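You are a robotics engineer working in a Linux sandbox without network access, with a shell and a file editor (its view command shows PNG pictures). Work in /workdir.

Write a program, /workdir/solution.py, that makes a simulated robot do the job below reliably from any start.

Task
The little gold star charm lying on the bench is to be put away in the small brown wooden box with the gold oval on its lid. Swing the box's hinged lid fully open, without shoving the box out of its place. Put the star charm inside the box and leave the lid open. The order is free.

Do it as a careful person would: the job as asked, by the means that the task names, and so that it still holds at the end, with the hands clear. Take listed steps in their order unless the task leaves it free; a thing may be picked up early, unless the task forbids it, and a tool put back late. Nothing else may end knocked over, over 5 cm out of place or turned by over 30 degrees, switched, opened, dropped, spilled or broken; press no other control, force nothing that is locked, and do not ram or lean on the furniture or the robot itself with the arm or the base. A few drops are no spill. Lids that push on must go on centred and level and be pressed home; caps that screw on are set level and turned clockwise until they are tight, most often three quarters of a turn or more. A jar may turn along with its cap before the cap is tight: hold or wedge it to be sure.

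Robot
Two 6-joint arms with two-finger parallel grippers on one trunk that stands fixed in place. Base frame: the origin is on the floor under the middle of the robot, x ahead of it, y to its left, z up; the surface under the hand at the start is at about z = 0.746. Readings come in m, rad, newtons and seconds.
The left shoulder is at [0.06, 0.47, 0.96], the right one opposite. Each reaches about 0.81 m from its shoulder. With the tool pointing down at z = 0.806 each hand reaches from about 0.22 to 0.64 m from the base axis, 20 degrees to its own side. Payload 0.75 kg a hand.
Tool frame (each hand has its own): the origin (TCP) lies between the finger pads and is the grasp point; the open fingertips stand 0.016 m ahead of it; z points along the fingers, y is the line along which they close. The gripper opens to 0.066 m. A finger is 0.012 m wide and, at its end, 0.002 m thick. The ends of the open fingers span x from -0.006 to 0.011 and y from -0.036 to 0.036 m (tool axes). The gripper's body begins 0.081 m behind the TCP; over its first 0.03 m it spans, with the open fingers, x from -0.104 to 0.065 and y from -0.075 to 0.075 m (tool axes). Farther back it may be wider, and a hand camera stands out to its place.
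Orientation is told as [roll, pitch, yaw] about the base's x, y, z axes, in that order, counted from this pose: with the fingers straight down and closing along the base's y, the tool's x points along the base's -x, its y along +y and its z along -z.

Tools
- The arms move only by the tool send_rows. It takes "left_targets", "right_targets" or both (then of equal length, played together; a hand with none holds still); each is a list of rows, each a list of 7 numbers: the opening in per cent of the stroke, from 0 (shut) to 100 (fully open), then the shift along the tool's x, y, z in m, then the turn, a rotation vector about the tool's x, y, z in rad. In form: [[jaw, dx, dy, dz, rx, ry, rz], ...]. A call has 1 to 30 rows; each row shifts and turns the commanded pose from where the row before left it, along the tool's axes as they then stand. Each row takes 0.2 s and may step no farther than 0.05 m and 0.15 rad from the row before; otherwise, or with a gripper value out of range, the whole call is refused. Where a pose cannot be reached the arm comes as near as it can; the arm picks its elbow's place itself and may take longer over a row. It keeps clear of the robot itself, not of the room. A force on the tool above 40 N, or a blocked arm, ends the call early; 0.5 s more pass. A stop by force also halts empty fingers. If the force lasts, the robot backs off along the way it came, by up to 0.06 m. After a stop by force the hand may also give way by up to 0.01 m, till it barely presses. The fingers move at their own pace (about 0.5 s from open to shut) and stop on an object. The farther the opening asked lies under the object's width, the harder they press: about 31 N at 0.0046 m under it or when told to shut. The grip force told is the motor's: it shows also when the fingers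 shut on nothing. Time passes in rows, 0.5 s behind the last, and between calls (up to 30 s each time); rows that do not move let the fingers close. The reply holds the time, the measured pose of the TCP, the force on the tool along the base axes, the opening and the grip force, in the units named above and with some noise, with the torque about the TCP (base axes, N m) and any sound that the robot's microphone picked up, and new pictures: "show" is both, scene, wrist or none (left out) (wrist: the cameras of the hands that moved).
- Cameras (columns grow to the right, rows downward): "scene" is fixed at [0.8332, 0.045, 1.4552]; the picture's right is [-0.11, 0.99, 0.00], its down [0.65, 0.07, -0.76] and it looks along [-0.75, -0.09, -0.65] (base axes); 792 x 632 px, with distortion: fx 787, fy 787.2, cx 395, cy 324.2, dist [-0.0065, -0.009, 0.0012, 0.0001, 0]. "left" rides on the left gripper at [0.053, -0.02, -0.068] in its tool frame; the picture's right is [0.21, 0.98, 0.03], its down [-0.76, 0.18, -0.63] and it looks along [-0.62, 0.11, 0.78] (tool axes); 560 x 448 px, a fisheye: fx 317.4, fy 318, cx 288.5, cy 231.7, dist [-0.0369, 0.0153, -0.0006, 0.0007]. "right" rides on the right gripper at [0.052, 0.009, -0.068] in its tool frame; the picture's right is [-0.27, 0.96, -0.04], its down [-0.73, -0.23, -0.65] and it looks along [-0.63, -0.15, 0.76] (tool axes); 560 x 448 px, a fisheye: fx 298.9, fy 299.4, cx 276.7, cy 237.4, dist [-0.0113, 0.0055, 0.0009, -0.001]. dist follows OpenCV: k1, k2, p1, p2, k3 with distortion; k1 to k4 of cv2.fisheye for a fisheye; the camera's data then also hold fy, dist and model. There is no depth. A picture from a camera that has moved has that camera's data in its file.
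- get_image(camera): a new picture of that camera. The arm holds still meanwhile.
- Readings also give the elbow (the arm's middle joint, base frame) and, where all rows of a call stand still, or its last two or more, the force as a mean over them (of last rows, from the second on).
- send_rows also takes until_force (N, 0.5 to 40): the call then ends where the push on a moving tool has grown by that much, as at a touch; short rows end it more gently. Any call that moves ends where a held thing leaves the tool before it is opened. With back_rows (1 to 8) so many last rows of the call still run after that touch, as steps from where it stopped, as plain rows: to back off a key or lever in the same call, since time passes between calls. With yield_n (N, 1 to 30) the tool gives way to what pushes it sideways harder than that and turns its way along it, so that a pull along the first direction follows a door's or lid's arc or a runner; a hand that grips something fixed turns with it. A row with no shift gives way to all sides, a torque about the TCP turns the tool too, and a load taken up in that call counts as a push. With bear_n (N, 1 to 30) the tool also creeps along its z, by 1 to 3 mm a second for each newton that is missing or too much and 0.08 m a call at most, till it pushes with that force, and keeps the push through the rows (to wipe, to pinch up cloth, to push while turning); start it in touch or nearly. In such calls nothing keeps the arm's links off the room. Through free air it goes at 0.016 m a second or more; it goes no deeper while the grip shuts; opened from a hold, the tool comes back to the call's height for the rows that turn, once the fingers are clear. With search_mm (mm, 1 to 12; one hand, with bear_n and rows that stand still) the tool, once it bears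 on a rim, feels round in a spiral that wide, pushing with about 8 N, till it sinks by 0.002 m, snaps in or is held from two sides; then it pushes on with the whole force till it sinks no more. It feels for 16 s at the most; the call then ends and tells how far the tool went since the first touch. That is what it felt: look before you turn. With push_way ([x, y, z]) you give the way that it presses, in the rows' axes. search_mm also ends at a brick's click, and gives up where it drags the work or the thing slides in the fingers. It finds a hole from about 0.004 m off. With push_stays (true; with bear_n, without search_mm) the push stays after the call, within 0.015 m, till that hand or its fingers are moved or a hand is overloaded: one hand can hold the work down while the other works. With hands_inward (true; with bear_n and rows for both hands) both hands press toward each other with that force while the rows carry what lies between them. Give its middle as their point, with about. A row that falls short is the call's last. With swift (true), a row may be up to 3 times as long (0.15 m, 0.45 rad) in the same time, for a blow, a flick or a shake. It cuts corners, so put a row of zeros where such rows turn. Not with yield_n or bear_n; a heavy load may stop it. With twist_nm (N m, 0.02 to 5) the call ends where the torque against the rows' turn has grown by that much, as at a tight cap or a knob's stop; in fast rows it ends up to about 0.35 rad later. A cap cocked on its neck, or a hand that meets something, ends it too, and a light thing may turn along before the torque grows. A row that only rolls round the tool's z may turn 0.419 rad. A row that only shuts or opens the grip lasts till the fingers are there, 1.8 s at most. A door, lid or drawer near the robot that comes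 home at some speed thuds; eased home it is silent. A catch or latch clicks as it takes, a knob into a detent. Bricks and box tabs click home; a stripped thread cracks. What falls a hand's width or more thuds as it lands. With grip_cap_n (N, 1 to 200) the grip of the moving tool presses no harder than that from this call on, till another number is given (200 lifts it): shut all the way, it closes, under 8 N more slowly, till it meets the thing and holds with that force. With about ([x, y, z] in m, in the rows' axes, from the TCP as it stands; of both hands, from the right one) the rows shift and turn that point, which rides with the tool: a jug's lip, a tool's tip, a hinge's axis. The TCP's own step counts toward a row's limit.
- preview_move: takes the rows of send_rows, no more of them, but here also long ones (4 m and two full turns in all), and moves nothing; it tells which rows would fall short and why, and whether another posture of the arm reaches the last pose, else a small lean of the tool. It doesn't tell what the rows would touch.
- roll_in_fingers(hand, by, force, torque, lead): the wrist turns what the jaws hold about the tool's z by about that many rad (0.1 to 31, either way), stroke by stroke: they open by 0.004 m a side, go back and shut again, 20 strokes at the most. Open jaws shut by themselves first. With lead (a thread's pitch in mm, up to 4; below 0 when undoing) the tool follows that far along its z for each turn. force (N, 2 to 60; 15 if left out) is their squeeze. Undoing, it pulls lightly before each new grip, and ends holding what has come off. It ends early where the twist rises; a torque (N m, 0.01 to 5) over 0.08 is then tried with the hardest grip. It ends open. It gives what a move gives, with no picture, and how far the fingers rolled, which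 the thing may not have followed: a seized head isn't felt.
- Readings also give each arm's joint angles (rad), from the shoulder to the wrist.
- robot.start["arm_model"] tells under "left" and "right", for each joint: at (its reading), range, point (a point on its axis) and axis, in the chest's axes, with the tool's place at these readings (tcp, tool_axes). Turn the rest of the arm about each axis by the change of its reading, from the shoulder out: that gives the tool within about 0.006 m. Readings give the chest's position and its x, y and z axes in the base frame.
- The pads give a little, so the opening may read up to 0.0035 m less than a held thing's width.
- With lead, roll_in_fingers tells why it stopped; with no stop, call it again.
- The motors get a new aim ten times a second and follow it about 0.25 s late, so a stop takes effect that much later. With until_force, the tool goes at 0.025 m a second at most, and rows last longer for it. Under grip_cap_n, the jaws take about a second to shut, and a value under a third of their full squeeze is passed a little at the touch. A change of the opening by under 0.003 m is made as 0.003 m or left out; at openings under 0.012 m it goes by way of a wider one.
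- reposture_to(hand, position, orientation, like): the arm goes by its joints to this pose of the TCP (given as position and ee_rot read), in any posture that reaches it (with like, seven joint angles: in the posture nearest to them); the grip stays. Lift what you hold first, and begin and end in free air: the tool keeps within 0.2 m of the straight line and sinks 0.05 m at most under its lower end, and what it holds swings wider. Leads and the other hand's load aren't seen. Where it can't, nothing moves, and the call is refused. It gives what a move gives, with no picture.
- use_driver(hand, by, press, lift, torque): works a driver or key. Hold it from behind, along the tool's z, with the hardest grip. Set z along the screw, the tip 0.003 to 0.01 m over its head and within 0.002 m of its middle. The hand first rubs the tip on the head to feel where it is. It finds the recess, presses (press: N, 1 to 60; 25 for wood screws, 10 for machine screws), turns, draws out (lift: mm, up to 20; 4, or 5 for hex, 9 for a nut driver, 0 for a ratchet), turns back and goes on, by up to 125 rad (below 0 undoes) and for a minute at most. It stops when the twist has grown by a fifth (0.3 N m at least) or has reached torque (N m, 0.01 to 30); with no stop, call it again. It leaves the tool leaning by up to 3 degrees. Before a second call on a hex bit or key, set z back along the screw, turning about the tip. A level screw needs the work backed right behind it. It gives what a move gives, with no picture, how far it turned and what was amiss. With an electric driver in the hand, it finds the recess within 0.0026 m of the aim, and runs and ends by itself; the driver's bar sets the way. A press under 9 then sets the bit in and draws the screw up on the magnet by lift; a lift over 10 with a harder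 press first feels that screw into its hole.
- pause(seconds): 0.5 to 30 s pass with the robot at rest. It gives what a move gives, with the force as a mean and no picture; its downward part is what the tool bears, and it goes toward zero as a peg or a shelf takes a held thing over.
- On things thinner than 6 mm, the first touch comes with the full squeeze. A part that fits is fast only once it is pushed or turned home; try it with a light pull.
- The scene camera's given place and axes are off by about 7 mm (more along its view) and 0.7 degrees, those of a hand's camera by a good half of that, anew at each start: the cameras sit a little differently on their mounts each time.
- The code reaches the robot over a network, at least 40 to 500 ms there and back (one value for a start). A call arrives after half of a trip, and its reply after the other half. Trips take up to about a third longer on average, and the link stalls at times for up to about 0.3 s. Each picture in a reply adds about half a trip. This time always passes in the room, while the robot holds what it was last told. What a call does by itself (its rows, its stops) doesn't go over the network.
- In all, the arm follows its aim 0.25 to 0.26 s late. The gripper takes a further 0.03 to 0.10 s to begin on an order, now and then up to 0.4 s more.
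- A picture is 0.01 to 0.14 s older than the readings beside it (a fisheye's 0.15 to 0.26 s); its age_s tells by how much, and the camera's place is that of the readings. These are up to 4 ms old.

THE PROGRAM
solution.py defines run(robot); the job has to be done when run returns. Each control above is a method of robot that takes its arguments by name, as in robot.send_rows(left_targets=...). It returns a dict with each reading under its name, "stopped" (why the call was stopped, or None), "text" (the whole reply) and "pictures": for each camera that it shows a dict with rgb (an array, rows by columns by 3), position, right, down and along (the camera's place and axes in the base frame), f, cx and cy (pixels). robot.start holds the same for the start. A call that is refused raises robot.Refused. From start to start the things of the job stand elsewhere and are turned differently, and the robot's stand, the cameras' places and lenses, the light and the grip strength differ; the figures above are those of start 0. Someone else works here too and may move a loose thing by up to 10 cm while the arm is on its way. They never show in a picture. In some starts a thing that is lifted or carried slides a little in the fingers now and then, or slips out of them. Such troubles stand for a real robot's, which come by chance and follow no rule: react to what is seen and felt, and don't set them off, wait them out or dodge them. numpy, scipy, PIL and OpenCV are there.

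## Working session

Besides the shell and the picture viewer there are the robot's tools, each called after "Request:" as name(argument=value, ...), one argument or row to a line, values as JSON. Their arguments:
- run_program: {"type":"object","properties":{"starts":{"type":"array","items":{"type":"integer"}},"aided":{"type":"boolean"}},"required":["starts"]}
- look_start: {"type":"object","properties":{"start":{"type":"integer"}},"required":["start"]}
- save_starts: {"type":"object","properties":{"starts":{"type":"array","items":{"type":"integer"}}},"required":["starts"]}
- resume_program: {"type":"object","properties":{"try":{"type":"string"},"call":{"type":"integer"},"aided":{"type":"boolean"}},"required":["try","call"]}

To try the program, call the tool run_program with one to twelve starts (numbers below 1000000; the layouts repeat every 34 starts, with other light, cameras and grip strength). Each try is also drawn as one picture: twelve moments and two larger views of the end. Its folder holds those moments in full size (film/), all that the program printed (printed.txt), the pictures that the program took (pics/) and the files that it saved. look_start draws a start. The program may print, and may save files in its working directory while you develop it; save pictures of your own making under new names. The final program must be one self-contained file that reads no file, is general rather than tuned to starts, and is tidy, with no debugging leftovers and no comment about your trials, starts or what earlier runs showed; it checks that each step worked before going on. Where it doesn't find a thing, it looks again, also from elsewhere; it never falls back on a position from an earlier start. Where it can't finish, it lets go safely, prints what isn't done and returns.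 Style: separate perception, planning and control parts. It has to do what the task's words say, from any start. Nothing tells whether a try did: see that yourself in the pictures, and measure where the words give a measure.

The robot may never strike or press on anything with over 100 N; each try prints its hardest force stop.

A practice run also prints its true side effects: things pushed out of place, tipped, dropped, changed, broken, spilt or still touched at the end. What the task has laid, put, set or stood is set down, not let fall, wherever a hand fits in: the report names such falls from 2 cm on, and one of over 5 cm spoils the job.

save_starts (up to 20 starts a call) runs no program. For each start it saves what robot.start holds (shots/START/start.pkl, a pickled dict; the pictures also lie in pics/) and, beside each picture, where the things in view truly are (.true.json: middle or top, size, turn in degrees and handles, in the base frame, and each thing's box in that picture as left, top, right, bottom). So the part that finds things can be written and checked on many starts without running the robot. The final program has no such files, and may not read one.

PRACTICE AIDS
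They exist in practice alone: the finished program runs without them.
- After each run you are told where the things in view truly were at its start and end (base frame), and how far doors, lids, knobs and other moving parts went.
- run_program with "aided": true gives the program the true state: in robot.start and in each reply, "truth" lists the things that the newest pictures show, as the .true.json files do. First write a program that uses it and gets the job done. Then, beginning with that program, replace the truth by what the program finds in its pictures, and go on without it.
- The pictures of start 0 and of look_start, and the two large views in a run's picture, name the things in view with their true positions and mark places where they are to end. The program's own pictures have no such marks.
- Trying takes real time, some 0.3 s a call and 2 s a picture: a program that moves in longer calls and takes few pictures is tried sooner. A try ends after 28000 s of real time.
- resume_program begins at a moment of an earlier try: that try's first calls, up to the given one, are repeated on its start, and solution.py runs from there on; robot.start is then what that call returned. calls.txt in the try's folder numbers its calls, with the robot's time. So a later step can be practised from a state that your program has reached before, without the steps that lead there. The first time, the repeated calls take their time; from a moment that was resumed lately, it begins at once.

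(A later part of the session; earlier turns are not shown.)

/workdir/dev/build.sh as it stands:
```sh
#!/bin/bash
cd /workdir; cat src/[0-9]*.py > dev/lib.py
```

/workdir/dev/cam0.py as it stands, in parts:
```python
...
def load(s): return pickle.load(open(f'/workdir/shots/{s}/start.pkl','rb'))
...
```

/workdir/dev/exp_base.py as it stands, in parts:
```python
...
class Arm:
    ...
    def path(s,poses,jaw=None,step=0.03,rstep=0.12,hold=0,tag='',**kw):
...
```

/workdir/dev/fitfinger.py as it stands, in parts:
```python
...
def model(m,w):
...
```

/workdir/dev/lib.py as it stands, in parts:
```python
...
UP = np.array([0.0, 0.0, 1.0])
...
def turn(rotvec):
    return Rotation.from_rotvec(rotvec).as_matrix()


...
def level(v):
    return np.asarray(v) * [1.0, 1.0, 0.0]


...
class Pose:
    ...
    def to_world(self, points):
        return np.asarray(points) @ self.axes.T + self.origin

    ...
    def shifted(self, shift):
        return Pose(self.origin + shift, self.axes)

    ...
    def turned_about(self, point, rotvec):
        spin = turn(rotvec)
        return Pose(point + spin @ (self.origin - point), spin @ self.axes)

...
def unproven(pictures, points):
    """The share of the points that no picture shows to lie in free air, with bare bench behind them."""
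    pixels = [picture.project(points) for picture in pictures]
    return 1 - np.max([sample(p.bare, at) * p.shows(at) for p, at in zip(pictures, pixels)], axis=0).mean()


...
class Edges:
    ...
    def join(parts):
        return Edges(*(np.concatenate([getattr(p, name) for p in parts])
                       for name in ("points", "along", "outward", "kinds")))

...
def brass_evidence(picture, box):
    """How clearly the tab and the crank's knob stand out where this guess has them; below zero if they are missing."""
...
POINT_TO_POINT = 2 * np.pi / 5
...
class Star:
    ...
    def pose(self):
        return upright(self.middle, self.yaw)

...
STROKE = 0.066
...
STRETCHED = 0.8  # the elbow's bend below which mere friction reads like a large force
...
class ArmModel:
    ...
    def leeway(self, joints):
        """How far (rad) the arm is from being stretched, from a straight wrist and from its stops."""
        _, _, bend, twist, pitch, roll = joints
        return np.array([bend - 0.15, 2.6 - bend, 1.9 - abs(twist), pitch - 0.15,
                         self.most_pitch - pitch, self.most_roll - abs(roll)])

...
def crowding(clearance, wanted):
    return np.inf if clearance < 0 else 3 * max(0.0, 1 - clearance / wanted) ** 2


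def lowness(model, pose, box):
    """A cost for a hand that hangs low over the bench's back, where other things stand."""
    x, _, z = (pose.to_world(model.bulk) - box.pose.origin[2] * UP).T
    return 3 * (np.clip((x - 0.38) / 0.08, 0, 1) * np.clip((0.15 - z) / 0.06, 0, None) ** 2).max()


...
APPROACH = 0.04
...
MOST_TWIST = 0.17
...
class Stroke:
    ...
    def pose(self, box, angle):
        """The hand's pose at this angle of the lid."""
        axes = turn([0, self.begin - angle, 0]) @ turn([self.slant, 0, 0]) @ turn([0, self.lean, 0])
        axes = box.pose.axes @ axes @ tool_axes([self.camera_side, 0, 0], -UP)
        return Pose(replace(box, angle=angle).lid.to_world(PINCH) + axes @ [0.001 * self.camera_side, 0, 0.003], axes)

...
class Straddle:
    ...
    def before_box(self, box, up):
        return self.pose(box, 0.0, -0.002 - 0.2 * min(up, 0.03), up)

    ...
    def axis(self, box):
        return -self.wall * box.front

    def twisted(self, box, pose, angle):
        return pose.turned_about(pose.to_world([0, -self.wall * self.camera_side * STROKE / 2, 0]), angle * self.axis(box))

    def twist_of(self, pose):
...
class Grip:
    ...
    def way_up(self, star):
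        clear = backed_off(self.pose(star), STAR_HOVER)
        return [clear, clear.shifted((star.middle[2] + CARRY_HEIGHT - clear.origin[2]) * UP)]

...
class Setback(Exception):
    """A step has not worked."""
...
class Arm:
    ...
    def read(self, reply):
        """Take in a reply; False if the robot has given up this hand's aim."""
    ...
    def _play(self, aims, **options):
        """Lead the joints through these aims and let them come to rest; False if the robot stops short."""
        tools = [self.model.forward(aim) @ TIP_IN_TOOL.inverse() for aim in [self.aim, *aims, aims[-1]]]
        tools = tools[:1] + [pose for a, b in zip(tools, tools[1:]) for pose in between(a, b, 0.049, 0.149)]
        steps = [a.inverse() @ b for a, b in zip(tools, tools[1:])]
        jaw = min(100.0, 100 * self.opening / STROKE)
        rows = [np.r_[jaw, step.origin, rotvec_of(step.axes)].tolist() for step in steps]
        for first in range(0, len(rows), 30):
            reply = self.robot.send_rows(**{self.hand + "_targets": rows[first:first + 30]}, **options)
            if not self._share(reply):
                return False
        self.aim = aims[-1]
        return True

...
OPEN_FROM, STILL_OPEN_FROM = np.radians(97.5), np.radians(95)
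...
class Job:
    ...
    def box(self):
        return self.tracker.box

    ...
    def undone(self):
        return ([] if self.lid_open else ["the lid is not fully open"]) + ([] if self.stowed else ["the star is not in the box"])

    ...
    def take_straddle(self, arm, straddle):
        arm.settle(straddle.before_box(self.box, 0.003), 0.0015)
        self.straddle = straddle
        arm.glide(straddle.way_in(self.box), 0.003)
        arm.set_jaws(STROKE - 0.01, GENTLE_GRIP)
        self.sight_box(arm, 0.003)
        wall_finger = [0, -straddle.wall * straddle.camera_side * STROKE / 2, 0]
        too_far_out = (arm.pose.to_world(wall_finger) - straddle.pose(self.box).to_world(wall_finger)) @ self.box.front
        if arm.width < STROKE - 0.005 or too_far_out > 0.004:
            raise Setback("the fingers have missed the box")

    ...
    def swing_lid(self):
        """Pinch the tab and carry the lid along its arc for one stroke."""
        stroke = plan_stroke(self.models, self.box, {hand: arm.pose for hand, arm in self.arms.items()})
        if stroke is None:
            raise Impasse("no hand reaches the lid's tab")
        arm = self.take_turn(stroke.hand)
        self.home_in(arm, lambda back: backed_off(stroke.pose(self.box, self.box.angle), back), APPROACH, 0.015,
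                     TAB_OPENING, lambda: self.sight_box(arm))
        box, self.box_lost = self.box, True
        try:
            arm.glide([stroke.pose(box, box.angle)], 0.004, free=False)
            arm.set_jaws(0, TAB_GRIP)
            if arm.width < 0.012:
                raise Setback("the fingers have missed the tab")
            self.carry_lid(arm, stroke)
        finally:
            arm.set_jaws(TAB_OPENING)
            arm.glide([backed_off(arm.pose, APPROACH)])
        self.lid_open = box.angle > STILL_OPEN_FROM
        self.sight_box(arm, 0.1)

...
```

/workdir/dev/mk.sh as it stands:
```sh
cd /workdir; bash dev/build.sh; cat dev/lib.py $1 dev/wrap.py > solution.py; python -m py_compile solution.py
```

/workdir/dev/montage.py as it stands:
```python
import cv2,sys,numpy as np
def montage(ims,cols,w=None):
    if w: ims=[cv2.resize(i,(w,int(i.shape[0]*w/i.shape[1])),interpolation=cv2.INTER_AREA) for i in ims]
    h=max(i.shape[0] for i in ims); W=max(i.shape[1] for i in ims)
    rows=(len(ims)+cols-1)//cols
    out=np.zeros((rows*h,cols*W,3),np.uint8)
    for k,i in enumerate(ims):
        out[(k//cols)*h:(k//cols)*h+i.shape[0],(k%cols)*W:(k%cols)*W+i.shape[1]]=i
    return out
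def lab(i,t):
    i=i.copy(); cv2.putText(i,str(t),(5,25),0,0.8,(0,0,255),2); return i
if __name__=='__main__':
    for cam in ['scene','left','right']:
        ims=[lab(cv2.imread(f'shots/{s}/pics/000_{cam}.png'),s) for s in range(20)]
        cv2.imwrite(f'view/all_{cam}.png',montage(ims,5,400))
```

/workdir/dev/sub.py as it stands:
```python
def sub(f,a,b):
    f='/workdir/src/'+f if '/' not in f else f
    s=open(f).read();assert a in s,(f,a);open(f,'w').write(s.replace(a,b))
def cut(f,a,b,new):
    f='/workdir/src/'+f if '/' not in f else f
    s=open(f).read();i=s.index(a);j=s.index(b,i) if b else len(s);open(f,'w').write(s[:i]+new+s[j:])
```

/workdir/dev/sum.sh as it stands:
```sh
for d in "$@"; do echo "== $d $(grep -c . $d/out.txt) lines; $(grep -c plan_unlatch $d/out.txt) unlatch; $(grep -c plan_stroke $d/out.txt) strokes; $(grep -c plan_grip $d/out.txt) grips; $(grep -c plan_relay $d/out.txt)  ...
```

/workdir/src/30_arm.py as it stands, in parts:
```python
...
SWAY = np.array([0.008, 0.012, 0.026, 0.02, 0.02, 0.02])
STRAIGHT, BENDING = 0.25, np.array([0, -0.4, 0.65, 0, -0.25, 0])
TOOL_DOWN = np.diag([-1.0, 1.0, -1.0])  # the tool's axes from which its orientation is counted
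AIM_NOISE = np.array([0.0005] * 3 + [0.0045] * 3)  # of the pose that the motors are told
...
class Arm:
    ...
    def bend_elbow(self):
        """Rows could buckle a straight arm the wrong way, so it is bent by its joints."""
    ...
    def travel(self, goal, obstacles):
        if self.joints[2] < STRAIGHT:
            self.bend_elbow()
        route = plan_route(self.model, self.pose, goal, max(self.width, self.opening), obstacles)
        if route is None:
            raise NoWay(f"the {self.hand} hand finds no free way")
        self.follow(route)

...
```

Request:
run_program(
  starts=[53],
  aided=true,
)

```text
start 53: the program ran to its end; ended at 416 s after 185 calls; force stops 0; side effects: none; picture: runs/043_start53/film.png
truly, at the start (base frame, m): music box lid middle [0.307, 0.155, 0.819], turned to -0.0 degrees (shut 0.0, open 100.0); star charm middle [0.266, 0.054, 0.755], turned 93.0 degrees; music box middle [0.307, 0.155, 0.783], turned -166.0 degrees; music box crank middle [0.275, 0.211, 0.781], turned to 0.5 degrees (shut 0.0, open 360.0); nail drill switch middle [0.443, 0.357, 0.781], slid to 0.0 (shut 0.0, open 0.008); nail drill middle [0.446, 0.354, 0.764], turned -45.0 degrees; loose nail tip middle [0.448, 0.476, 0.754], turned 47.0 degrees; brush washer key middle [0.493, -0.132, 0.779], slid to -0.0 (shut 0.0, open 0.002); gel brush middle [0.571, 0.469, 0.831], turned -90.0 degrees; gel brush middle [0.571, 0.496, 0.831], turned -90.0 degrees; loose nail tip middle [0.519, 0.453, 0.754], turned -70.0 degrees; nail drill bit middle [0.508, 0.292, 0.763], turned to 0.0 degrees (shut 0.0, open 360.0); make-up brush middle [0.546, 0.039, 0.762], turned -6.0 degrees; emery board middle [0.483, 0.563, 0.754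], turned -87.0 degrees; nail polish cap middle [0.596, 0.408, 0.807], turned -115.0 degrees; gel brush pot middle [0.571, 0.483, 0.794], turned -90.0 degrees
truly, at the end (base frame, m): 
truly, parts that move: music box lid turns from 0 (shut) to 100 (open) degrees: -0 at the start, -0 to 99.5 on the way, 99.5 at the end; music box crank turns from 0 (shut) to 360 (open) degrees: 0.5 at the start, 0.5 to 4 on the way, 4 at the end; nail drill switch slides from 0 (shut) to 8 (open) mm: 0 at the start, 0 to 0 on the way, 0 at the end; brush washer key slides from 0 (shut) to 2 (open) mm: -0 at the start, -0 to -0 on the way, -0 at the end; nail drill bit turns from 0 (shut) to 360 (open) degrees: 0 at the start, 0 to 0 on the way, 0 at the end; bag sealer arm turns from 0 (shut) to 18 (open) degrees: -0 at the start, -0 to -0 on the way, -0 at the end; wax warmer dial turns from 0 (shut) to 120 (open) degrees: 0 at the start, 0 to 0 on the way, 0 at the end; uv steriliser lid turns from 0 (shut) to 100 (open) degrees: -0 at the start, -0 to -0 on the way, -0 at the end
Setback: the star is not in sight.
The lid is open and the star lies in the box.
```

```bash
cd /workdir && head -3 runs/043_start53/out.txt | cut -c1-130; grep -c reposture runs/043_start53/calls.txt; bash dev/sum.sh runs/043* runs/042_start{35,36,37,40,44,48,49,51}; (python -m pyflakes dev/lib.py || true) 2>&1 | head; awk 'length>120' dev/lib.py | wc -l; awk 'length>128' dev/lib.py | wc -l; python - <<'E'
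import re,collections
s=open('/workdir/dev/lib.py').read();c=collections.Counter(re.findall(r'[A-Za-z_]\w*',s))
import ast
t=ast.parse(s);names=set()
for n in ast.walk(t):
    if isinstance(n,(ast.FunctionDef,ast.ClassDef)): names.add(n.name)
    if isinstance(n,ast.Name) and isinstance(n.ctx,ast.Store): names.add(n.id)
    if isinstance(n,ast.Attribute) and isinstance(n.ctx,ast.Store): names.add(n.attr)
    if isinstance(n,ast.arg): names.add(n.arg)
print([n for n in names if c[n]<2])
E
```

```text
   !! 5 stopped in row 28 (right hand): the arm was blocked; the com [] None
   !! Setback 5 the right hand was stopped: stopped in row 28 (right hand): the arm was blocked; the commanded pose is now the mea
7 r travel<travel<park at [ 369.8 -440.  1037. ] miss [-0.2  0.  -3. ] w 66.0 F [16.  1.  7.] 
2
== runs/043_start53 186 lines; 1 unlatch; 3 strokes; 3 grips; 1 relays; maxtilt  t0 star
   !! 5 stopped in row 28 (right hand): the arm was blocked; the com [] None
   !! Setback 5 the right hand was stopped: stopped in row 28 (right hand): the arm was blocked; the commanded pose is now the measured one
   !! Setback 115 the star is not in sight
lid 99.5 box [0.309, 0.154, 0.783] -167.0 t0 star [0.336, 0.141, 0.783] t0
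== runs/042_start35 126 lines; 1 unlatch; 2 strokes; 1 grips; 0 relays; maxtilt  t0 star
lid 98.2 box [0.327, 0.008, 0.785] 100.0 t0 star [0.317, -0.024, 0.785] t0
== runs/042_start36 161 lines; 1 unlatch; 3 strokes; 1 grips; 0 relays; maxtilt  t0 star
lid 98.5 box [0.353, -0.002, 0.782] -37.0 t0 star [0.389, -0.014, 0.782] t0
== runs/042_start37 158 lines; 1 unlatch; 2 strokes; 2 grips; 1 relays; maxtilt  t0 star
   !! 154 stopped in row 3 (left hand): the held thing left the tool;  [] None
   !! Setback 154 the left hand was stopped: stopped in row 3 (left hand): the held thing left the tool; the commanded pose is now the measu
lid 99.8 box [0.303, 0.153, 0.785] 179.0 t0 star [0.265, 0.161, 0.785] t0
== runs/042_start40 153 lines; 1 unlatch; 3 strokes; 1 grips; 0 relays; maxtilt  t1 star
lid 98.4 box [0.312, 0.187, 0.778] 50.0 t0 star [0.278, 0.178, 0.778] t0
== runs/042_start44 157 lines; 1 unlatch; 2 strokes; 1 grips; 0 relays; maxtilt  t0 star
lid 99.0 box [0.368, 0.139, 0.785] -67.0 t0 star [0.367, 0.179, 0.785] t0
== runs/042_start48 213 lines; 1 unlatch; 4 strokes; 3 grips; 1 relays; maxtilt  t0 star
   !! Setback 185 the work is not where it was
lid 100.0 box [0.423, -0.002, 0.774] 134.0 t0 star [0.391, 0.008, 0.774] t0
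== runs/042_start49 155 lines; 1 unlatch; 4 strokes; 1 grips; 0 relays; maxtilt  t0 star
lid 99.0 box [0.404, -0.022, 0.79] 6.0 t0 star [0.367, -0.009, 0.79] t0
== runs/042_start51 142 lines; 1 unlatch; 3 strokes; 1 grips; 0 relays; maxtilt  t0 star
lid 98.7 box [0.309, 0.097, 0.779] 52.0 t0 star [0.279, 0.081, 0.779] t0
python3.13: No module named pyflakes
14
2
['__matmul__', 'run', '__getitem__']
```

```bash
cd /workdir && python - <<'E'
import sys;sys.path.insert(0,'dev')
from util import *
D=pickle.load(open('runs/043_start53/log.pkl','rb'));S=D['start']
for e in D['log'][3:7]:
    r=e['r'];print(e['call'],{k:np.round(v,3) for k,v in e['kw'].items() if k in('position','like','orientation')},r['right_position'],r['right_joint angles'],r['stopped'],r['clock'])
E
awk '$1+0>=150 && $1+0<=157' runs/042_start37/out.txt | sed -E 's/ lid.* star/ star/; s/  */ /g' | cut -c1-170
```

```text
reposture_to {'position': array([ 0.27, -0.02,  1.03]), 'like': array([1.14, 0.58, 0.  , 0.8 , 0.  , 1.78, 1.14]), 'orientation': array([-0.02,  0.01,  0.  ])} [0.2799, 0.0103, 1.0251] [1.141, 1.002, 0.0, 0.035, 0.0, 2.18, 1.14] None 5.1
send_rows {} [0.5656, -0.3941, 1.0845] [0.15, 0.892, 0.0, 0.026, -0.002, 2.213, 0.147] stopped in row 28 (right hand): the arm was blocked; the commanded pose is now the measured one 12.1
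reposture_to {'position': array([ 0.5 , -0.4 ,  1.09]), 'like': array([ 0.15,  0.49,  0.  ,  0.68, -0.  ,  1.96,  0.15]), 'orientation': array([-0.  , -0.01,  0.  ])} [0.5033, -0.4039, 1.0723] [0.15, 0.361, 0.0, 1.035, -0.003, 1.789, 0.147] None 15.2
send_rows {} [0.3723, -0.44, 1.053] [0.093, -0.14, 0.0, 1.754, 0.003, 1.545, 0.094] None 19.8
150 l travel<travel<home_in at [339.5 158.1 867.7] miss [-1.6 0.3 4.3] w 24.1 F [ 1. -2. 7.] star [0.341, 0.159, 0.868] t29
151 l limber<home_in<deliver_star at [347.3 158. 882.7] miss [-0.1 -0.7 4.3] w 24.1 F [-0. -1. -9.] star [0.349, 0.159, 0.882] t28
152 l limber<home_in<deliver_star at [345.8 149.2 881.2] miss [-0.6 -0.8 -1. ] w 24.1 F [-11. 9. -0.] star [0.347, 0.15, 0.881] t30
153 l limber<home_in<deliver_star at [341.7 154.5 868.6] miss [ 0.9 -0.7 0.1] w 24.1 F [2. 0. 5.] star [0.343, 0.155, 0.869] t28
155 l set_jaws<recover at [340.9 158.4 868.5] miss [1.4 0.3 0.8] w 0.0 F [-0. 1. -0.] star [0.265, 0.161, 0.785] t0
156 l travel<travel<view_from_above at [315.5 156.9 933.1] miss [-1. -1.9 1.3] w 65.8 F [ 0. 0. -8.] star [0.265, 0.161, 0.785] t0
```

```bash
cd /workdir && cat > dev/ed.py <<'E'
from sub import *
sub('30_arm.py','''        if self.joints[2] < STRAIGHT:
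            self.bend_elbow()
''','''        for _ in range(2):
            if self.angles[3] < STRAIGHT:
                self.bend_elbow()
''')
sub('30_arm.py','''STRAIGHT, BENDING = 0.25, np.array([0, -0.4, 0.65, 0, -0.25, 0])
''','''STRAIGHT = 0.43  # the elbow's reading below which the arm is about straight
BENDING = np.array([0, -0.62, 1.05, 0, -0.43, 0])
''')
E
cd dev && python ed.py && cd .. && bash dev/mk.sh; grep -n '.\{121,\}' src/*.py; python - <<'E'
import sys;sys.path.insert(0,'dev')
from util import *
for f in glob.glob('shots/*/start.pkl'):
    s=pickle.load(open(f,'rb'))
    if s['right_joint angles'][3]<.45: print(f,s['right_joint angles'][3])
E
```

```text
src/10_picture.py:32:        self.bare = cv2.erode((even & (np.hypot(self.yellow, self.red) < 0.1) & (self.light > 0.45)).astype(np.float32), patch)
src/12_box.py:198:    return turned if turned.score + brass_evidence(picture, turned) > box.score + brass_evidence(picture, box) + trust else box
src/12_box.py:248:    guesses = [box.nudged(np.array([0, 0, rise, 0, 0, yaw, 0])) for yaw in (0, -0.08, 0.08) for rise in (0, -0.012, 0.012)]
src/20_kin.py:99:        return np.inf if leeway.min() < 0.17 else float(((0.25 / leeway) ** 2).sum() + 20 * max(0, 0.7 - leeway[0]) ** 2)
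src/21_plan.py:209:        return pose.turned_about(pose.to_world([0, -self.wall * self.camera_side * STROKE / 2, 0]), angle * self.axis(box))
src/21_plan.py:224:        return [off_wall, off_wall.shifted(away + 0.003 * UP), self.before_box(box, 0.055).shifted(level(drift) + away / 3)]
src/21_plan.py:251:        strain = max(map(model.strain, [pose, straddle.before_box(box, APPROACH), straddle.twisted(box, pose, MOST_TWIST)]))
src/21_plan.py:254:            yield strain + 100 * stretch ** 2 + 12 * abs(lean) + 40 * lean ** 2 + cramping(model, pose, STROKE, box), straddle
src/22_starplan.py:18:        axes = turn((star.yaw + self.corner * POINT_TO_POINT / 2) * UP) @ tool_axes([0, 1, 0], -UP) @ turn([0, self.lean, 0])
src/22_starplan.py:33:        return max(strain, *map(model.strain, self.way_up(star))) + 2.5 * self.lean ** 2 + 80 * (STAR_OPENINGS[0] - self.opening)
src/22_starplan.py:43:        return crowding(room - 0.003, 0.02) + 2 * in_sweep + 0.3 * lowness(model, pose, box) + 10 * unproven(pictures, low)
src/30_arm.py:106:            if not ("force" in self.stop and self.joints[2] < STRETCHED or "left the tool" in self.stop and self.opening):
src/40_job.py:46:        return ([] if self.lid_open else ["the lid is not fully open"]) + ([] if self.stowed else ["the star is not in the box"])
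src/40_job.py:430:    print("Not done: " + " and ".join(job.undone()) + "." if job.undone() else "The lid is open and the star lies in the box.")
shots/348/start.pkl 0.375
shots/8/start.pkl 0.272
shots/19/start.pkl 0.22
shots/53/start.pkl 0.15
```

```bash
cd /workdir && cat > dev/ed.py <<'E'
from sub import *
sub('10_picture.py','''        self.bare = cv2.erode((even & (np.hypot(self.yellow, self.red) < 0.1) & (self.light > 0.45)).astype(np.float32), patch)
''','''        pale = (np.hypot(self.yellow, self.red) < 0.1) & (self.light > 0.45)
        self.bare = cv2.erode((even & pale).astype(np.float32), patch)
''')
sub('12_box.py','''    return turned if turned.score + brass_evidence(picture, turned) > box.score + brass_evidence(picture, box) + trust else box
''','''    gain = turned.score + brass_evidence(picture, turned) - box.score - brass_evidence(picture, box)
    return turned if gain > trust else box
''')
sub('12_box.py','''0, yaw, 0])) for yaw in (0, -0.08, 0.08) for''','''0, yaw, 0]))
               for yaw in (0, -0.08, 0.08) for''')
sub('20_kin.py','''        return np.inf if leeway.min() < 0.17 else float(''','''        if leeway.min() < 0.17:
            return np.inf
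        return float(''')
sub('21_plan.py','''    def twisted(self, box, pose, angle):
        return pose.turned_about(pose.to_world([0, -self.wall * self.camera_side * STROKE / 2, 0]), angle * self.axis(box))
''','''    def wall_finger(self, pose):
        return pose.to_world([0, -self.wall * self.camera_side * STROKE / 2, 0])

    def twisted(self, box, pose, angle):
        return pose.turned_about(self.wall_finger(pose), angle * self.axis(box))
''')
sub('40_job.py','''        wall_finger = [0, -straddle.wall * straddle.camera_side * STROKE / 2, 0]
        too_far_out = (arm.pose.to_world(wall_finger) - straddle.pose(self.box).to_world(wall_finger)) @ self.box.front
''','''        too_far_out = (straddle.wall_finger(arm.pose) - straddle.wall_finger(straddle.pose(self.box))) @ self.box.front
''')
sub('21_plan.py','''        return [off_wall, off_wall.shifted(away + 0.003 * UP), self.before_box(box, 0.055).shifted(level(drift) + away / 3)]
''','''        above = self.before_box(box, 0.055).shifted(level(drift) + away / 3)
        return [off_wall, off_wall.shifted(away + 0.003 * UP), above]
''')
sub('21_plan.py','''        strain = max(map(model.strain, [pose, straddle.before_box(box, APPROACH), straddle.twisted(box, pose, MOST_TWIST)]))
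''','''        stages = [straddle.before_box(box, APPROACH), pose, straddle.twisted(box, pose, MOST_TWIST)]
        strain = max(map(model.strain, stages))
''')
sub('21_plan.py','''            yield strain + 100 * stretch ** 2 + 12 * abs(lean) + 40 * lean ** 2 + cramping''','''            awkwardness = 100 * stretch ** 2 + 12 * abs(lean) + 40 * lean ** 2
            yield strain + awkwardness + cramping''')
sub('22_starplan.py','''        axes = turn((star.yaw + self.corner * POINT_TO_POINT / 2) * UP) @ tool_axes''','''        yaw = star.yaw + self.corner * POINT_TO_POINT / 2
        axes = turn(yaw * UP) @ tool_axes''')
sub('22_starplan.py','''        return max(strain, *map(model.strain, self.way_up(star))) + 2.5''','''        strain = max(strain, *map(model.strain, self.way_up(star)))
        return strain + 2.5''')
sub('22_starplan.py','''        return crowding(room - 0.003, 0.02) + 2 * in_sweep + 0.3 * lowness(model, pose, box) + 10 * unproven(pictures, low)
''','''        doubt = 0.3 * lowness(model, pose, box) + 10 * unproven(pictures, low)
        return crowding(room - 0.003, 0.02) + 2 * in_sweep + doubt
''')
sub('30_arm.py','''            if not ("force" in self.stop and self.joints[2] < STRETCHED or "left the tool" in self.stop and self.opening):
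''','''            mere_friction = "force" in self.stop and self.joints[2] < STRETCHED
            let_go = "left the tool" in self.stop and self.opening > 0
            if not (mere_friction or let_go):
''')
sub('30_arm.py','''            reply = self.robot.send_rows(**{self.hand + "_targets": rows[first:first + 30]}, **options)
''','''            try:
                reply = self.robot.send_rows(**{self.hand + "_targets": rows[first:first + 30]}, **options)
            except self.robot.Refused as refusal:
                raise Setback(f"a move of the {self.hand} hand was refused: {refusal}") from refusal
''')
sub('40_job.py','''        return ([] if self.lid_open else ["the lid is not fully open"]) + ([] if self.stowed else ["the star is not in the box"])
''','''        checks = {"the lid is not fully open": self.lid_open, "the star is not in the box": self.stowed}
        return [lack for lack, done in checks.items() if not done]
''')
sub('40_job.py','''    print("Not done: " + " and ".join(job.undone()) + "." if job.undone() else "The lid is open and the star lies in the box.")''','''    if job.undone():
        print(f"Not done: {' and '.join(job.undone())}.")
    else:
        print("The lid is open and the star lies in the box.")''')
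sub('40_job.py','''        self.lid_open = box.angle > STILL_OPEN_FROM
''','''        self.lid_open = box.angle > STILL_OPEN_FROM  # a second stroke to the stop is judged more mildly
''')
E
cd dev && python ed.py && cd .. && bash dev/mk.sh && grep -c '.\{121,\}' dev/lib.py; tail -c 200 dev/lib.py | od -c | tail -3; cp dev/lib.py solution.py; wc -l solution.py
```

```text
0
0000260   s   t   a   r       l   i   e   s       i   n       t   h   e
0000300       b   o   x   .   "   )  \n
0000310
1953 solution.py
```

Request:
run_program(
  starts=[20,21,22,23,348],
)

```text
start 20: the program ran to its end; ended at 199 s after 79 calls; force stops 0; side effects: none; picture: runs/044_start20/film.png
truly, at the start (base frame, m): music box lid middle [0.391, 0.108, 0.832], turned to 13.9 degrees (shut 0.0, open 100.0); star charm middle [0.314, -0.177, 0.757], turned -24.0 degrees; music box middle [0.393, 0.108, 0.785], turned 79.0 degrees; music box crank middle [0.457, 0.113, 0.784], turned to 0.5 degrees (shut 0.0, open 360.0); nail drill switch middle [0.445, 0.285, 0.783], slid to 0.0 (shut 0.0, open 0.008); nail drill middle [0.447, 0.281, 0.766], turned -61.0 degrees; nail drill bit middle [0.489, 0.204, 0.765], turned to 0.0 degrees (shut 0.0, open 360.0); brush washer key middle [0.521, -0.203, 0.782], slid to -0.0 (shut 0.0, open 0.002); nail polish cap middle [0.567, 0.337, 0.809], turned -102.0 degrees; ring middle [0.568, 0.117, 0.761], turned -88.0 degrees; felt cleaning pad middle [0.584, 0.18, 0.767]; nail polish cap middle [0.631, 0.213, 0.809], turned -22.0 degrees; gel brush middle [0.575, 0.401, 0.833], turned -88.0 degrees; make-up brush middle [0.561, -0.041, 0.764], turned 14.0 degrees; brush washer mat middle [0.589, -0.2, 0.787],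 turned to -0.0 degrees (shut 0.0, open 360.0); nail polish cap middle [0.603, 0.341, 0.809], turned -112.0 degrees
truly, at the end (base frame, m): music box lid middle [0.337, 0.121, 0.86], turned to 98.6 degrees (shut 0.0, open 100.0); star charm middle [0.362, 0.091, 0.785], turned -4.0 degrees; music box middle [0.389, 0.11, 0.785], turned 79.0 degrees; gel brush middle [0.574, 0.428, 0.833], turned -88.0 degrees; gel brush middle [0.575, 0.401, 0.833], turned -88.0 degrees; bag sealer arm middle [0.454, -0.598, 0.82], turned to -0.0 degrees (shut 0.0, open 18.0); nail drill switch middle [0.445, 0.285, 0.783], slid to 0.0 (shut 0.0, open 0.008); emery board middle [0.484, 0.491, 0.756], turned -85.0 degrees; loose nail tip middle [0.489, 0.391, 0.756], turned 37.0 degrees; nail polish cap middle [0.567, 0.337, 0.809], turned -102.0 degrees; gel brush pot middle [0.575, 0.415, 0.796], turned -88.0 degrees; packing board middle [0.376, -0.599, 0.766], turned -88.0 degrees; nail drill middle [0.447, 0.281, 0.766], turned -61.0 degrees; loose nail tip middle [0.524, 0.383, 0.756], turned -68.0 degrees; emery board middle [0.517, 0.508, 0.756], turned -95.0 degrees; water jug middle [0.578, -0.349, 0.816], turned -108.0 degrees
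truly, parts that move: music box lid turns from 0 (shut) to 100 (open) degrees: 13.9 at the start, 13.1 to 98.6 on the way, 98.6 at the end; music box crank turns from 0 (shut) to 360 (open) degrees: 0.5 at the start, 0.5 to 0.7 on the way, 0.7 at the end; nail drill switch slides from 0 (shut) to 8 (open) mm: 0 at the start, 0 to 0 on the way, 0 at the end; nail drill bit turns from 0 (shut) to 360 (open) degrees: 0 at the start, 0 to 0 on the way, 0 at the end; brush washer key slides from 0 (shut) to 2 (open) mm: -0 at the start, -0 to -0 on the way, -0 at the end; brush washer mat turns from 0 (shut) to 360 (open) degrees: -0 at the start, -0 to -0 on the way, -0 at the end; bag sealer arm turns from 0 (shut) to 18 (open) degrees: -0 at the start, -0 to -0 on the way, -0 at the end; dust collector switch slides from 0 (shut) to 8 (open) mm: 0 at the start, 0 to 0 on the way, 0 at the end
The lid is open and the star lies in the box.

start 21: the program ran to its end; ended at 174 s after 79 calls; force stops 0; side effects: none; picture: runs/044_start21/film.png
truly, at the start (base frame, m): music box lid middle [0.336, 0.116, 0.836], turned to 18.1 degrees (shut 0.0, open 100.0); star charm middle [0.318, -0.192, 0.758], turned -92.0 degrees; music box middle [0.339, 0.115, 0.786], turned 72.0 degrees; music box swan middle [0.339, 0.115, 0.79], turned to 0.0 degrees (shut 0.0, open 360.0); music box crank middle [0.404, 0.112, 0.785], turned to 0.5 degrees (shut 0.0, open 360.0); nail drill switch middle [0.403, 0.31, 0.785], slid to 0.0 (shut 0.0, open 0.008); nail drill middle [0.406, 0.307, 0.768], turned -42.0 degrees; nail polish cap middle [0.493, 0.316, 0.81], turned -57.0 degrees; nail drill bit middle [0.471, 0.248, 0.766], turned to 0.0 degrees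 (shut 0.0, open 360.0); ring middle [0.493, 0.164, 0.762], turned -84.0 degrees; brush washer key middle [0.477, -0.161, 0.783], slid to -0.0 (shut 0.0, open 0.002); bangle middle [0.518, 0.108, 0.764], turned -84.0 degrees; ring dish middle [0.516, 0.125, 0.761], turned -84.0 degrees; felt cleaning pad middle [0.527, 0.223, 0.768]; ring middle [0.532, 0.168, 0.763], turned -84.0 degrees; nail polish bottle middle [0.493, 0.316, 0.779], turned -57.0 degrees
truly, at the end (base frame, m): music box lid middle [0.286, 0.136, 0.861], turned to 98.0 degrees (shut 0.0, open 100.0); star charm middle [0.31, 0.103, 0.786], turned -119.0 degrees; music box middle [0.336, 0.12, 0.786], turned 72.0 degrees; bag sealer arm middle [0.424, -0.558, 0.822], turned to -0.0 degrees (shut 0.0, open 18.0); gel brush pot middle [0.51, 0.458, 0.798], turned -86.0 degrees; nail polish cap middle [0.493, 0.316, 0.81], turned -57.0 degrees; nail polish cap middle [0.541, 0.385, 0.81], turned -110.0 degrees; nail drill switch middle [0.403, 0.31, 0.785], slid to 0.0 (shut 0.0, open 0.008); loose nail tip middle [0.425, 0.431, 0.758], turned 39.0 degrees; nail polish cap middle [0.543, 0.349, 0.81], turned -83.0 degrees; loose nail tip middle [0.461, 0.424, 0.758], turned -66.0 degrees; emery board middle [0.417, 0.531, 0.757], turned -83.0 degrees; packing board middle [0.346, -0.562, 0.767], turned -86.0 degrees; nail drill middle [0.406, 0.307, 0.768], turned -42.0 degrees; emery board middle [0.45, 0.548, 0.757], turned -93.0 degrees; bag sealer middle [0.425, -0.576, 0.781], turned -86.0 degrees
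truly, parts that move: music box lid turns from 0 (shut) to 100 (open) degrees: 18.1 at the start, 17.9 to 98 on the way, 98 at the end; music box swan turns from 0 (shut) to 360 (open) degrees: 0 at the start, -0.1 to 0 on the way, -0.1 at the end; music box crank turns from 0 (shut) to 360 (open) degrees: 0.5 at the start, 0.5 to 0.7 on the way, 0.7 at the end; nail drill switch slides from 0 (shut) to 8 (open) mm: 0 at the start, 0 to 0 on the way, 0 at the end; nail drill bit turns from 0 (shut) to 360 (open) degrees: 0 at the start, 0 to 0 on the way, 0 at the end; brush washer key slides from 0 (shut) to 2 (open) mm: -0 at the start, -0 to -0 on the way, -0 at the end; bag sealer arm turns from 0 (shut) to 18 (open) degrees: -0 at the start, -0 to -0 on the way, -0 at the end; brush washer mat turns from 0 (shut) to 360 (open) degrees: -0 at the start, -0 to -0 on the way, -0 at the end
The lid is open and the star lies in the box.

start 22: the program ran to its end; ended at 252 s after 131 calls; force stops 0; side effects: none; picture: runs/044_start22/film.png
truly, at the start (base frame, m): music box lid middle [0.309, 0.039, 0.821], turned to -0.0 degrees (shut 0.0, open 100.0); star charm middle [0.29, -0.295, 0.757], turned -30.0 degrees; music box middle [0.31, 0.039, 0.785], turned -60.0 degrees; music box crank middle [0.264, -0.007, 0.784], turned to 0.6 degrees (shut 0.0, open 360.0); brush washer mat middle [0.497, -0.279, 0.787], turned to -0.0 degrees (shut 0.0, open 360.0); brush washer key middle [0.455, -0.333, 0.782], slid to -0.0 (shut 0.0, open 0.002); nail drill switch middle [0.501, 0.218, 0.783], slid to 0.0 (shut 0.0, open 0.008); brush washer middle [0.488, -0.29, 0.792], turned -38.0 degrees; nail drill middle [0.502, 0.215,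 0.766], turned -68.0 degrees; nail drill bit middle [0.536, 0.133, 0.765], turned to 0.0 degrees (shut 0.0, open 360.0); water jug middle [0.534, -0.419, 0.816], turned -117.0 degrees; nail polish cap middle [0.632, 0.157, 0.809], turned -117.0 degrees; ring middle [0.581, 0.038, 0.76], turned -99.0 degrees; make-up brush middle [0.568, -0.201, 0.764], turned -21.0 degrees; make-up brush middle [0.572, -0.149, 0.764], turned -16.0 degrees; felt cleaning pad middle [0.623, 0.103, 0.767]
truly, at the end (base frame, m): music box lid middle [0.357, 0.07, 0.859], turned to 99.7 degrees (shut 0.0, open 100.0); star charm middle [0.346, 0.021, 0.785], turned -80.0 degrees; music box middle [0.311, 0.044, 0.785], turned -61.0 degrees; water jug middle [0.534, -0.419, 0.816], turned -117.0 degrees; brush washer key middle [0.455, -0.333, 0.782], slid to -0.0 (shut 0.0, open 0.002); bag sealer arm middle [0.374, -0.646, 0.82], turned to -0.0 degrees (shut 0.0, open 18.0); brush washer mat middle [0.497, -0.279, 0.787], turned to -0.0 degrees (shut 0.0, open 360.0); brush washer middle [0.488, -0.29, 0.792], turned -38.0 degrees; tin of wax middle [0.577, -0.501, 0.771], turned -97.0 degrees; packing board middle [0.296, -0.634, 0.766], turned -97.0 degrees; emery board middle [0.572, 0.426, 0.756], turned -94.0 degrees; gel brush middle [0.652, 0.349, 0.833], turned -97.0 degrees; gel brush middle [0.649, 0.323, 0.833], turned -97.0 degrees; bag sealer middle [0.372, -0.663, 0.779], turned -97.0 degrees; tin of wax middle [0.568, -0.576, 0.771], turned -97.0 degrees; nail drill switch middle [0.501, 0.218, 0.783], slid to 0.0 (shut 0.0, open 0.008)
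truly, parts that move: music box lid turns from 0 (shut) to 100 (open) degrees: -0 at the start, -0 to 99.7 on the way, 99.7 at the end; music box crank turns from 0 (shut) to 360 (open) degrees: 0.6 at the start, 0.6 to 5.8 on the way, 5.8 at the end; brush washer mat turns from 0 (shut) to 360 (open) degrees: -0 at the start, -0 to -0 on the way, -0 at the end; brush washer key slides from 0 (shut) to 2 (open) mm: -0 at the start, -0 to -0 on the way, -0 at the end; nail drill switch slides from 0 (shut) to 8 (open) mm: 0 at the start, 0 to 0 on the way, 0 at the end; nail drill bit turns from 0 (shut) to 360 (open) degrees: 0 at the start, 0 to 0 on the way, 0 at the end; bag sealer arm turns from 0 (shut) to 18 (open) degrees: -0 at the start, -0 to -0 on the way, -0 at the end; music box swan turns from 0 (shut) to 360 (open) degrees: 0 at the start, -0.2 to 2.4 on the way, 2.3 at the end
The lid is open and the star lies in the box.

start 23: the program ran to its end; ended at 335 s after 157 calls; force stops 0; side effects: none; picture: runs/044_start23/film.png
truly, at the start (base frame, m): music box lid middle [0.274, 0.056, 0.817], turned to -0.0 degrees (shut 0.0, open 100.0); star charm middle [0.412, -0.101, 0.752], turned 4.0 degrees; music box middle [0.274, 0.056, 0.78], turned -178.0 degrees; nail drill bit middle [0.448, 0.192, 0.76], turned to 0.0 degrees (shut 0.0, open 360.0); music box crank middle [0.255, 0.117, 0.779], turned to 0.5 degrees (shut 0.0, open 360.0); nail drill switch middle [0.458, 0.284, 0.779], slid to 0.0 (shut 0.0, open 0.008); nail drill middle [0.458, 0.28, 0.762], turned -96.0 degrees; ring middle [0.517, 0.177, 0.756], turned -87.0 degrees; nail polish cap middle [0.557, 0.295, 0.804], turned -20.0 degrees; felt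 cleaning pad middle [0.531, 0.239, 0.762]; bangle middle [0.536, 0.116, 0.758], turned -87.0 degrees; ring dish middle [0.535, 0.134, 0.755], turned -87.0 degrees; ring middle [0.552, 0.178, 0.757], turned -87.0 degrees; make-up brush middle [0.481, 0.022, 0.759], turned 8.0 degrees; nail polish bottle middle [0.557, 0.295, 0.773], turned -20.0 degrees; nail polish cap middle [0.55, 0.364, 0.804], turned -85.0 degrees
truly, at the end (base frame, m): music box lid middle [0.279, -0.007, 0.855], turned to 98.9 degrees (shut 0.0, open 100.0); star charm middle [0.248, 0.034, 0.78], turned -49.0 degrees; music box middle [0.279, 0.046, 0.78], turned 180.0 degrees; bag sealer arm middle [0.405, -0.539, 0.816], turned to -0.0 degrees (shut 0.0, open 18.0); packing board middle [0.327, -0.54, 0.761], turned -87.0 degrees; bag sealer middle [0.406, -0.557, 0.775], turned -88.0 degrees; nail drill switch middle [0.458, 0.284, 0.779], slid to 0.0 (shut 0.0, open 0.008); water jug middle [0.527, -0.29, 0.812], turned -107.0 degrees; nail drill middle [0.458, 0.28, 0.762], turned -96.0 degrees; nail polish cap middle [0.557, 0.295, 0.804], turned -20.0 degrees; nail polish bottle middle [0.55, 0.364, 0.773], turned -85.0 degrees; tin of wax middle [0.586, -0.439, 0.766], turned -87.0 degrees; tin of wax middle [0.582, -0.364, 0.766], turned -87.0 degrees; nail polish bottle middle [0.557, 0.295, 0.773], turned -20.0 degrees; lash comb middle [0.538, -0.596, 0.756], turned -87.0 degrees; cuticle pusher middle [0.567, -0.595, 0.757], turned -87.0 degrees
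truly, parts that move: music box lid turns from 0 (shut) to 100 (open) degrees: -0 at the start, -0 to 98.9 on the way, 98.9 at the end; nail drill bit turns from 0 (shut) to 360 (open) degrees: 0 at the start, 0 to 0 on the way, 0 at the end; music box crank turns from 0 (shut) to 360 (open) degrees: 0.5 at the start, 0.5 to 29.6 on the way, 29.6 at the end; nail drill switch slides from 0 (shut) to 8 (open) mm: 0 at the start, 0 to 0 on the way, 0 at the end; bag sealer arm turns from 0 (shut) to 18 (open) degrees: -0 at the start, -0 to -0 on the way, -0 at the end; brush washer key slides from 0 (shut) to 2 (open) mm: -0 at the start, -0 to -0 on the way, -0 at the end; brush washer mat turns from 0 (shut) to 360 (open) degrees: -0 at the start, -0 to -0 on the way, -0 at the end; music box swan turns from 0 (shut) to 360 (open) degrees: 0 at the start, 0 to 109 on the way, 109 at the end
Setback: the work is not where it was.
The lid is open and the star lies in the box.

start 348: the program ran to its end; ended at 200 s after 95 calls; force stops 0; side effects: none; picture: runs/044_start348/film.png
truly, at the start (base frame, m): music box lid middle [0.382, 0.213, 0.826], turned to 9.1 degrees (shut 0.0, open 100.0); star charm middle [0.368, -0.005, 0.755], turned -41.0 degrees; music box middle [0.382, 0.212, 0.783], turned 10.0 degrees; music box crank middle [0.41, 0.154, 0.782], turned to 0.5 degrees (shut 0.0, open 360.0); brush washer key middle [0.464, -0.153, 0.78], slid to -0.0 (shut 0.0, open 0.002); brush washer mat middle [0.532, -0.155, 0.785], turned to -0.0 degrees (shut 0.0, open 360.0); make-up brush middle [0.536, -0.025, 0.762], turned -2.0 degrees; make-up brush middle [0.537, 0.005, 0.762], turned -2.0 degrees; brush washer middle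 [0.518, -0.154, 0.79], turned -92.0 degrees; make-up brush middle [0.535, -0.055, 0.762], turned -2.0 degrees; gel brush middle [0.559, 0.446, 0.832], turned -92.0 degrees; gel brush middle [0.56, 0.473, 0.832], turned -92.0 degrees; bangle middle [0.537, 0.112, 0.76], turned -96.0 degrees; nail drill switch middle [0.471, 0.307, 0.782], slid to 0.0 (shut 0.0, open 0.008); ring dish middle [0.539, 0.13, 0.758], turned -96.0 degrees; loose nail tip middle [0.472, 0.442, 0.754], turned 33.0 degrees
truly, at the end (base frame, m): music box lid middle [0.374, 0.266, 0.858], turned to 99.1 degrees (shut 0.0, open 100.0); star charm middle [0.344, 0.219, 0.783], turned -1.0 degrees; music box middle [0.384, 0.214, 0.783], turned 10.0 degrees; bag sealer arm middle [0.371, -0.542, 0.818], turned to -0.0 degrees (shut 0.0, open 18.0); gel brush middle [0.559, 0.446, 0.832], turned -92.0 degrees; gel brush middle [0.56, 0.473, 0.832], turned -92.0 degrees; bag sealer middle [0.371, -0.56, 0.778], turned -92.0 degrees; packing board middle [0.293, -0.538, 0.764], turned -91.0 degrees; nail drill switch middle [0.471, 0.307, 0.782], slid to 0.0 (shut 0.0, open 0.008); loose nail tip middle [0.472, 0.442, 0.754], turned 33.0 degrees; water jug middle [0.511, -0.303, 0.814], turned -112.0 degrees; gel brush pot middle [0.559, 0.46, 0.794], turned -92.0 degrees; nail polish cap middle [0.539, 0.3, 0.807], turned -61.0 degrees; nail polish cap middle [0.582, 0.384, 0.807], turned -116.0 degrees; loose nail tip middle [0.507, 0.431, 0.754], turned -72.0 degrees; nail drill middle [0.472, 0.304, 0.765], turned -66.0 degrees
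truly, parts that move: music box lid turns from 0 (shut) to 100 (open) degrees: 9.1 at the start, 9 to 99.1 on the way, 99.1 at the end; music box crank turns from 0 (shut) to 360 (open) degrees: 0.5 at the start, 0.5 to 0.7 on the way, 0.7 at the end; brush washer key slides from 0 (shut) to 2 (open) mm: -0 at the start, -0 to -0 on the way, -0 at the end; brush washer mat turns from 0 (shut) to 360 (open) degrees: -0 at the start, -0 to -0 on the way, -0 at the end; nail drill switch slides from 0 (shut) to 8 (open) mm: 0 at the start, 0 to 0 on the way, 0 at the end; bag sealer arm turns from 0 (shut) to 18 (open) degrees: -0 at the start, -0 to -0 on the way, -0 at the end; nail drill bit turns from 0 (shut) to 360 (open) degrees: 0 at the start, 0 to 0 on the way, 0 at the end; music box swan turns from 0 (shut) to 360 (open) degrees: 0 at the start, 0 to 0.1 on the way, 0 at the end
Setback: the work is not where it was.
The lid is open and the star lies in the box.
```

```bash
cd /workdir && ls && wc -l solution.py src/* && cat dev/build.sh dev/mk.sh && cat dev/ck.py && cat dev/sum.sh
```

```text
__pycache__
dev
old
pics
runs
shots
solution.py
src
start0
view
  1953 solution.py
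   106 src/00_head.py
   179 src/10_picture.py
    60 src/11_fingers.py
   257 src/12_box.py
   103 src/13_star.py
    45 src/14_track.py
   129 src/20_kin.py
   289 src/21_plan.py
   135 src/22_starplan.py
   217 src/30_arm.py
   433 src/40_job.py
  3906 total
#!/bin/bash
cd /workdir; cat src/[0-9]*.py > dev/lib.py
cd /workdir; bash dev/build.sh; cat dev/lib.py $1 dev/wrap.py > solution.py; python -m py_compile solution.py
from util import *
for d in sys.argv[1:]:
    D=pickle.load(open(d+'/log.pkl','rb'));last=.5;li=0
    for i,e in enumerate(D['log']):
        c=things(e['r']).get('music box crank')
        if c:
            if abs(c['now']-last)>1.5: print(d,li+1,'->',i+1,e['tag'],last,c['now']);last=c['now']
            li=i
for d in "$@"; do echo "== $d $(grep -c . $d/out.txt) lines; $(grep -c plan_unlatch $d/out.txt) unlatch; $(grep -c plan_stroke $d/out.txt) strokes; $(grep -c plan_grip $d/out.txt) grips; $(grep -c plan_relay $d/out.txt) relays; maxtilt $(grep -o ' t[0-9]* star' $d/out.txt | sort -V | tail -1)"; grep -e '!!' -e Error $d/out.txt | cut -c1-140; grep -o 'lid [0-9.]* box .* star .*' $d/out.txt | tail -1 | sed 's/.* lid/lid/'; done
```

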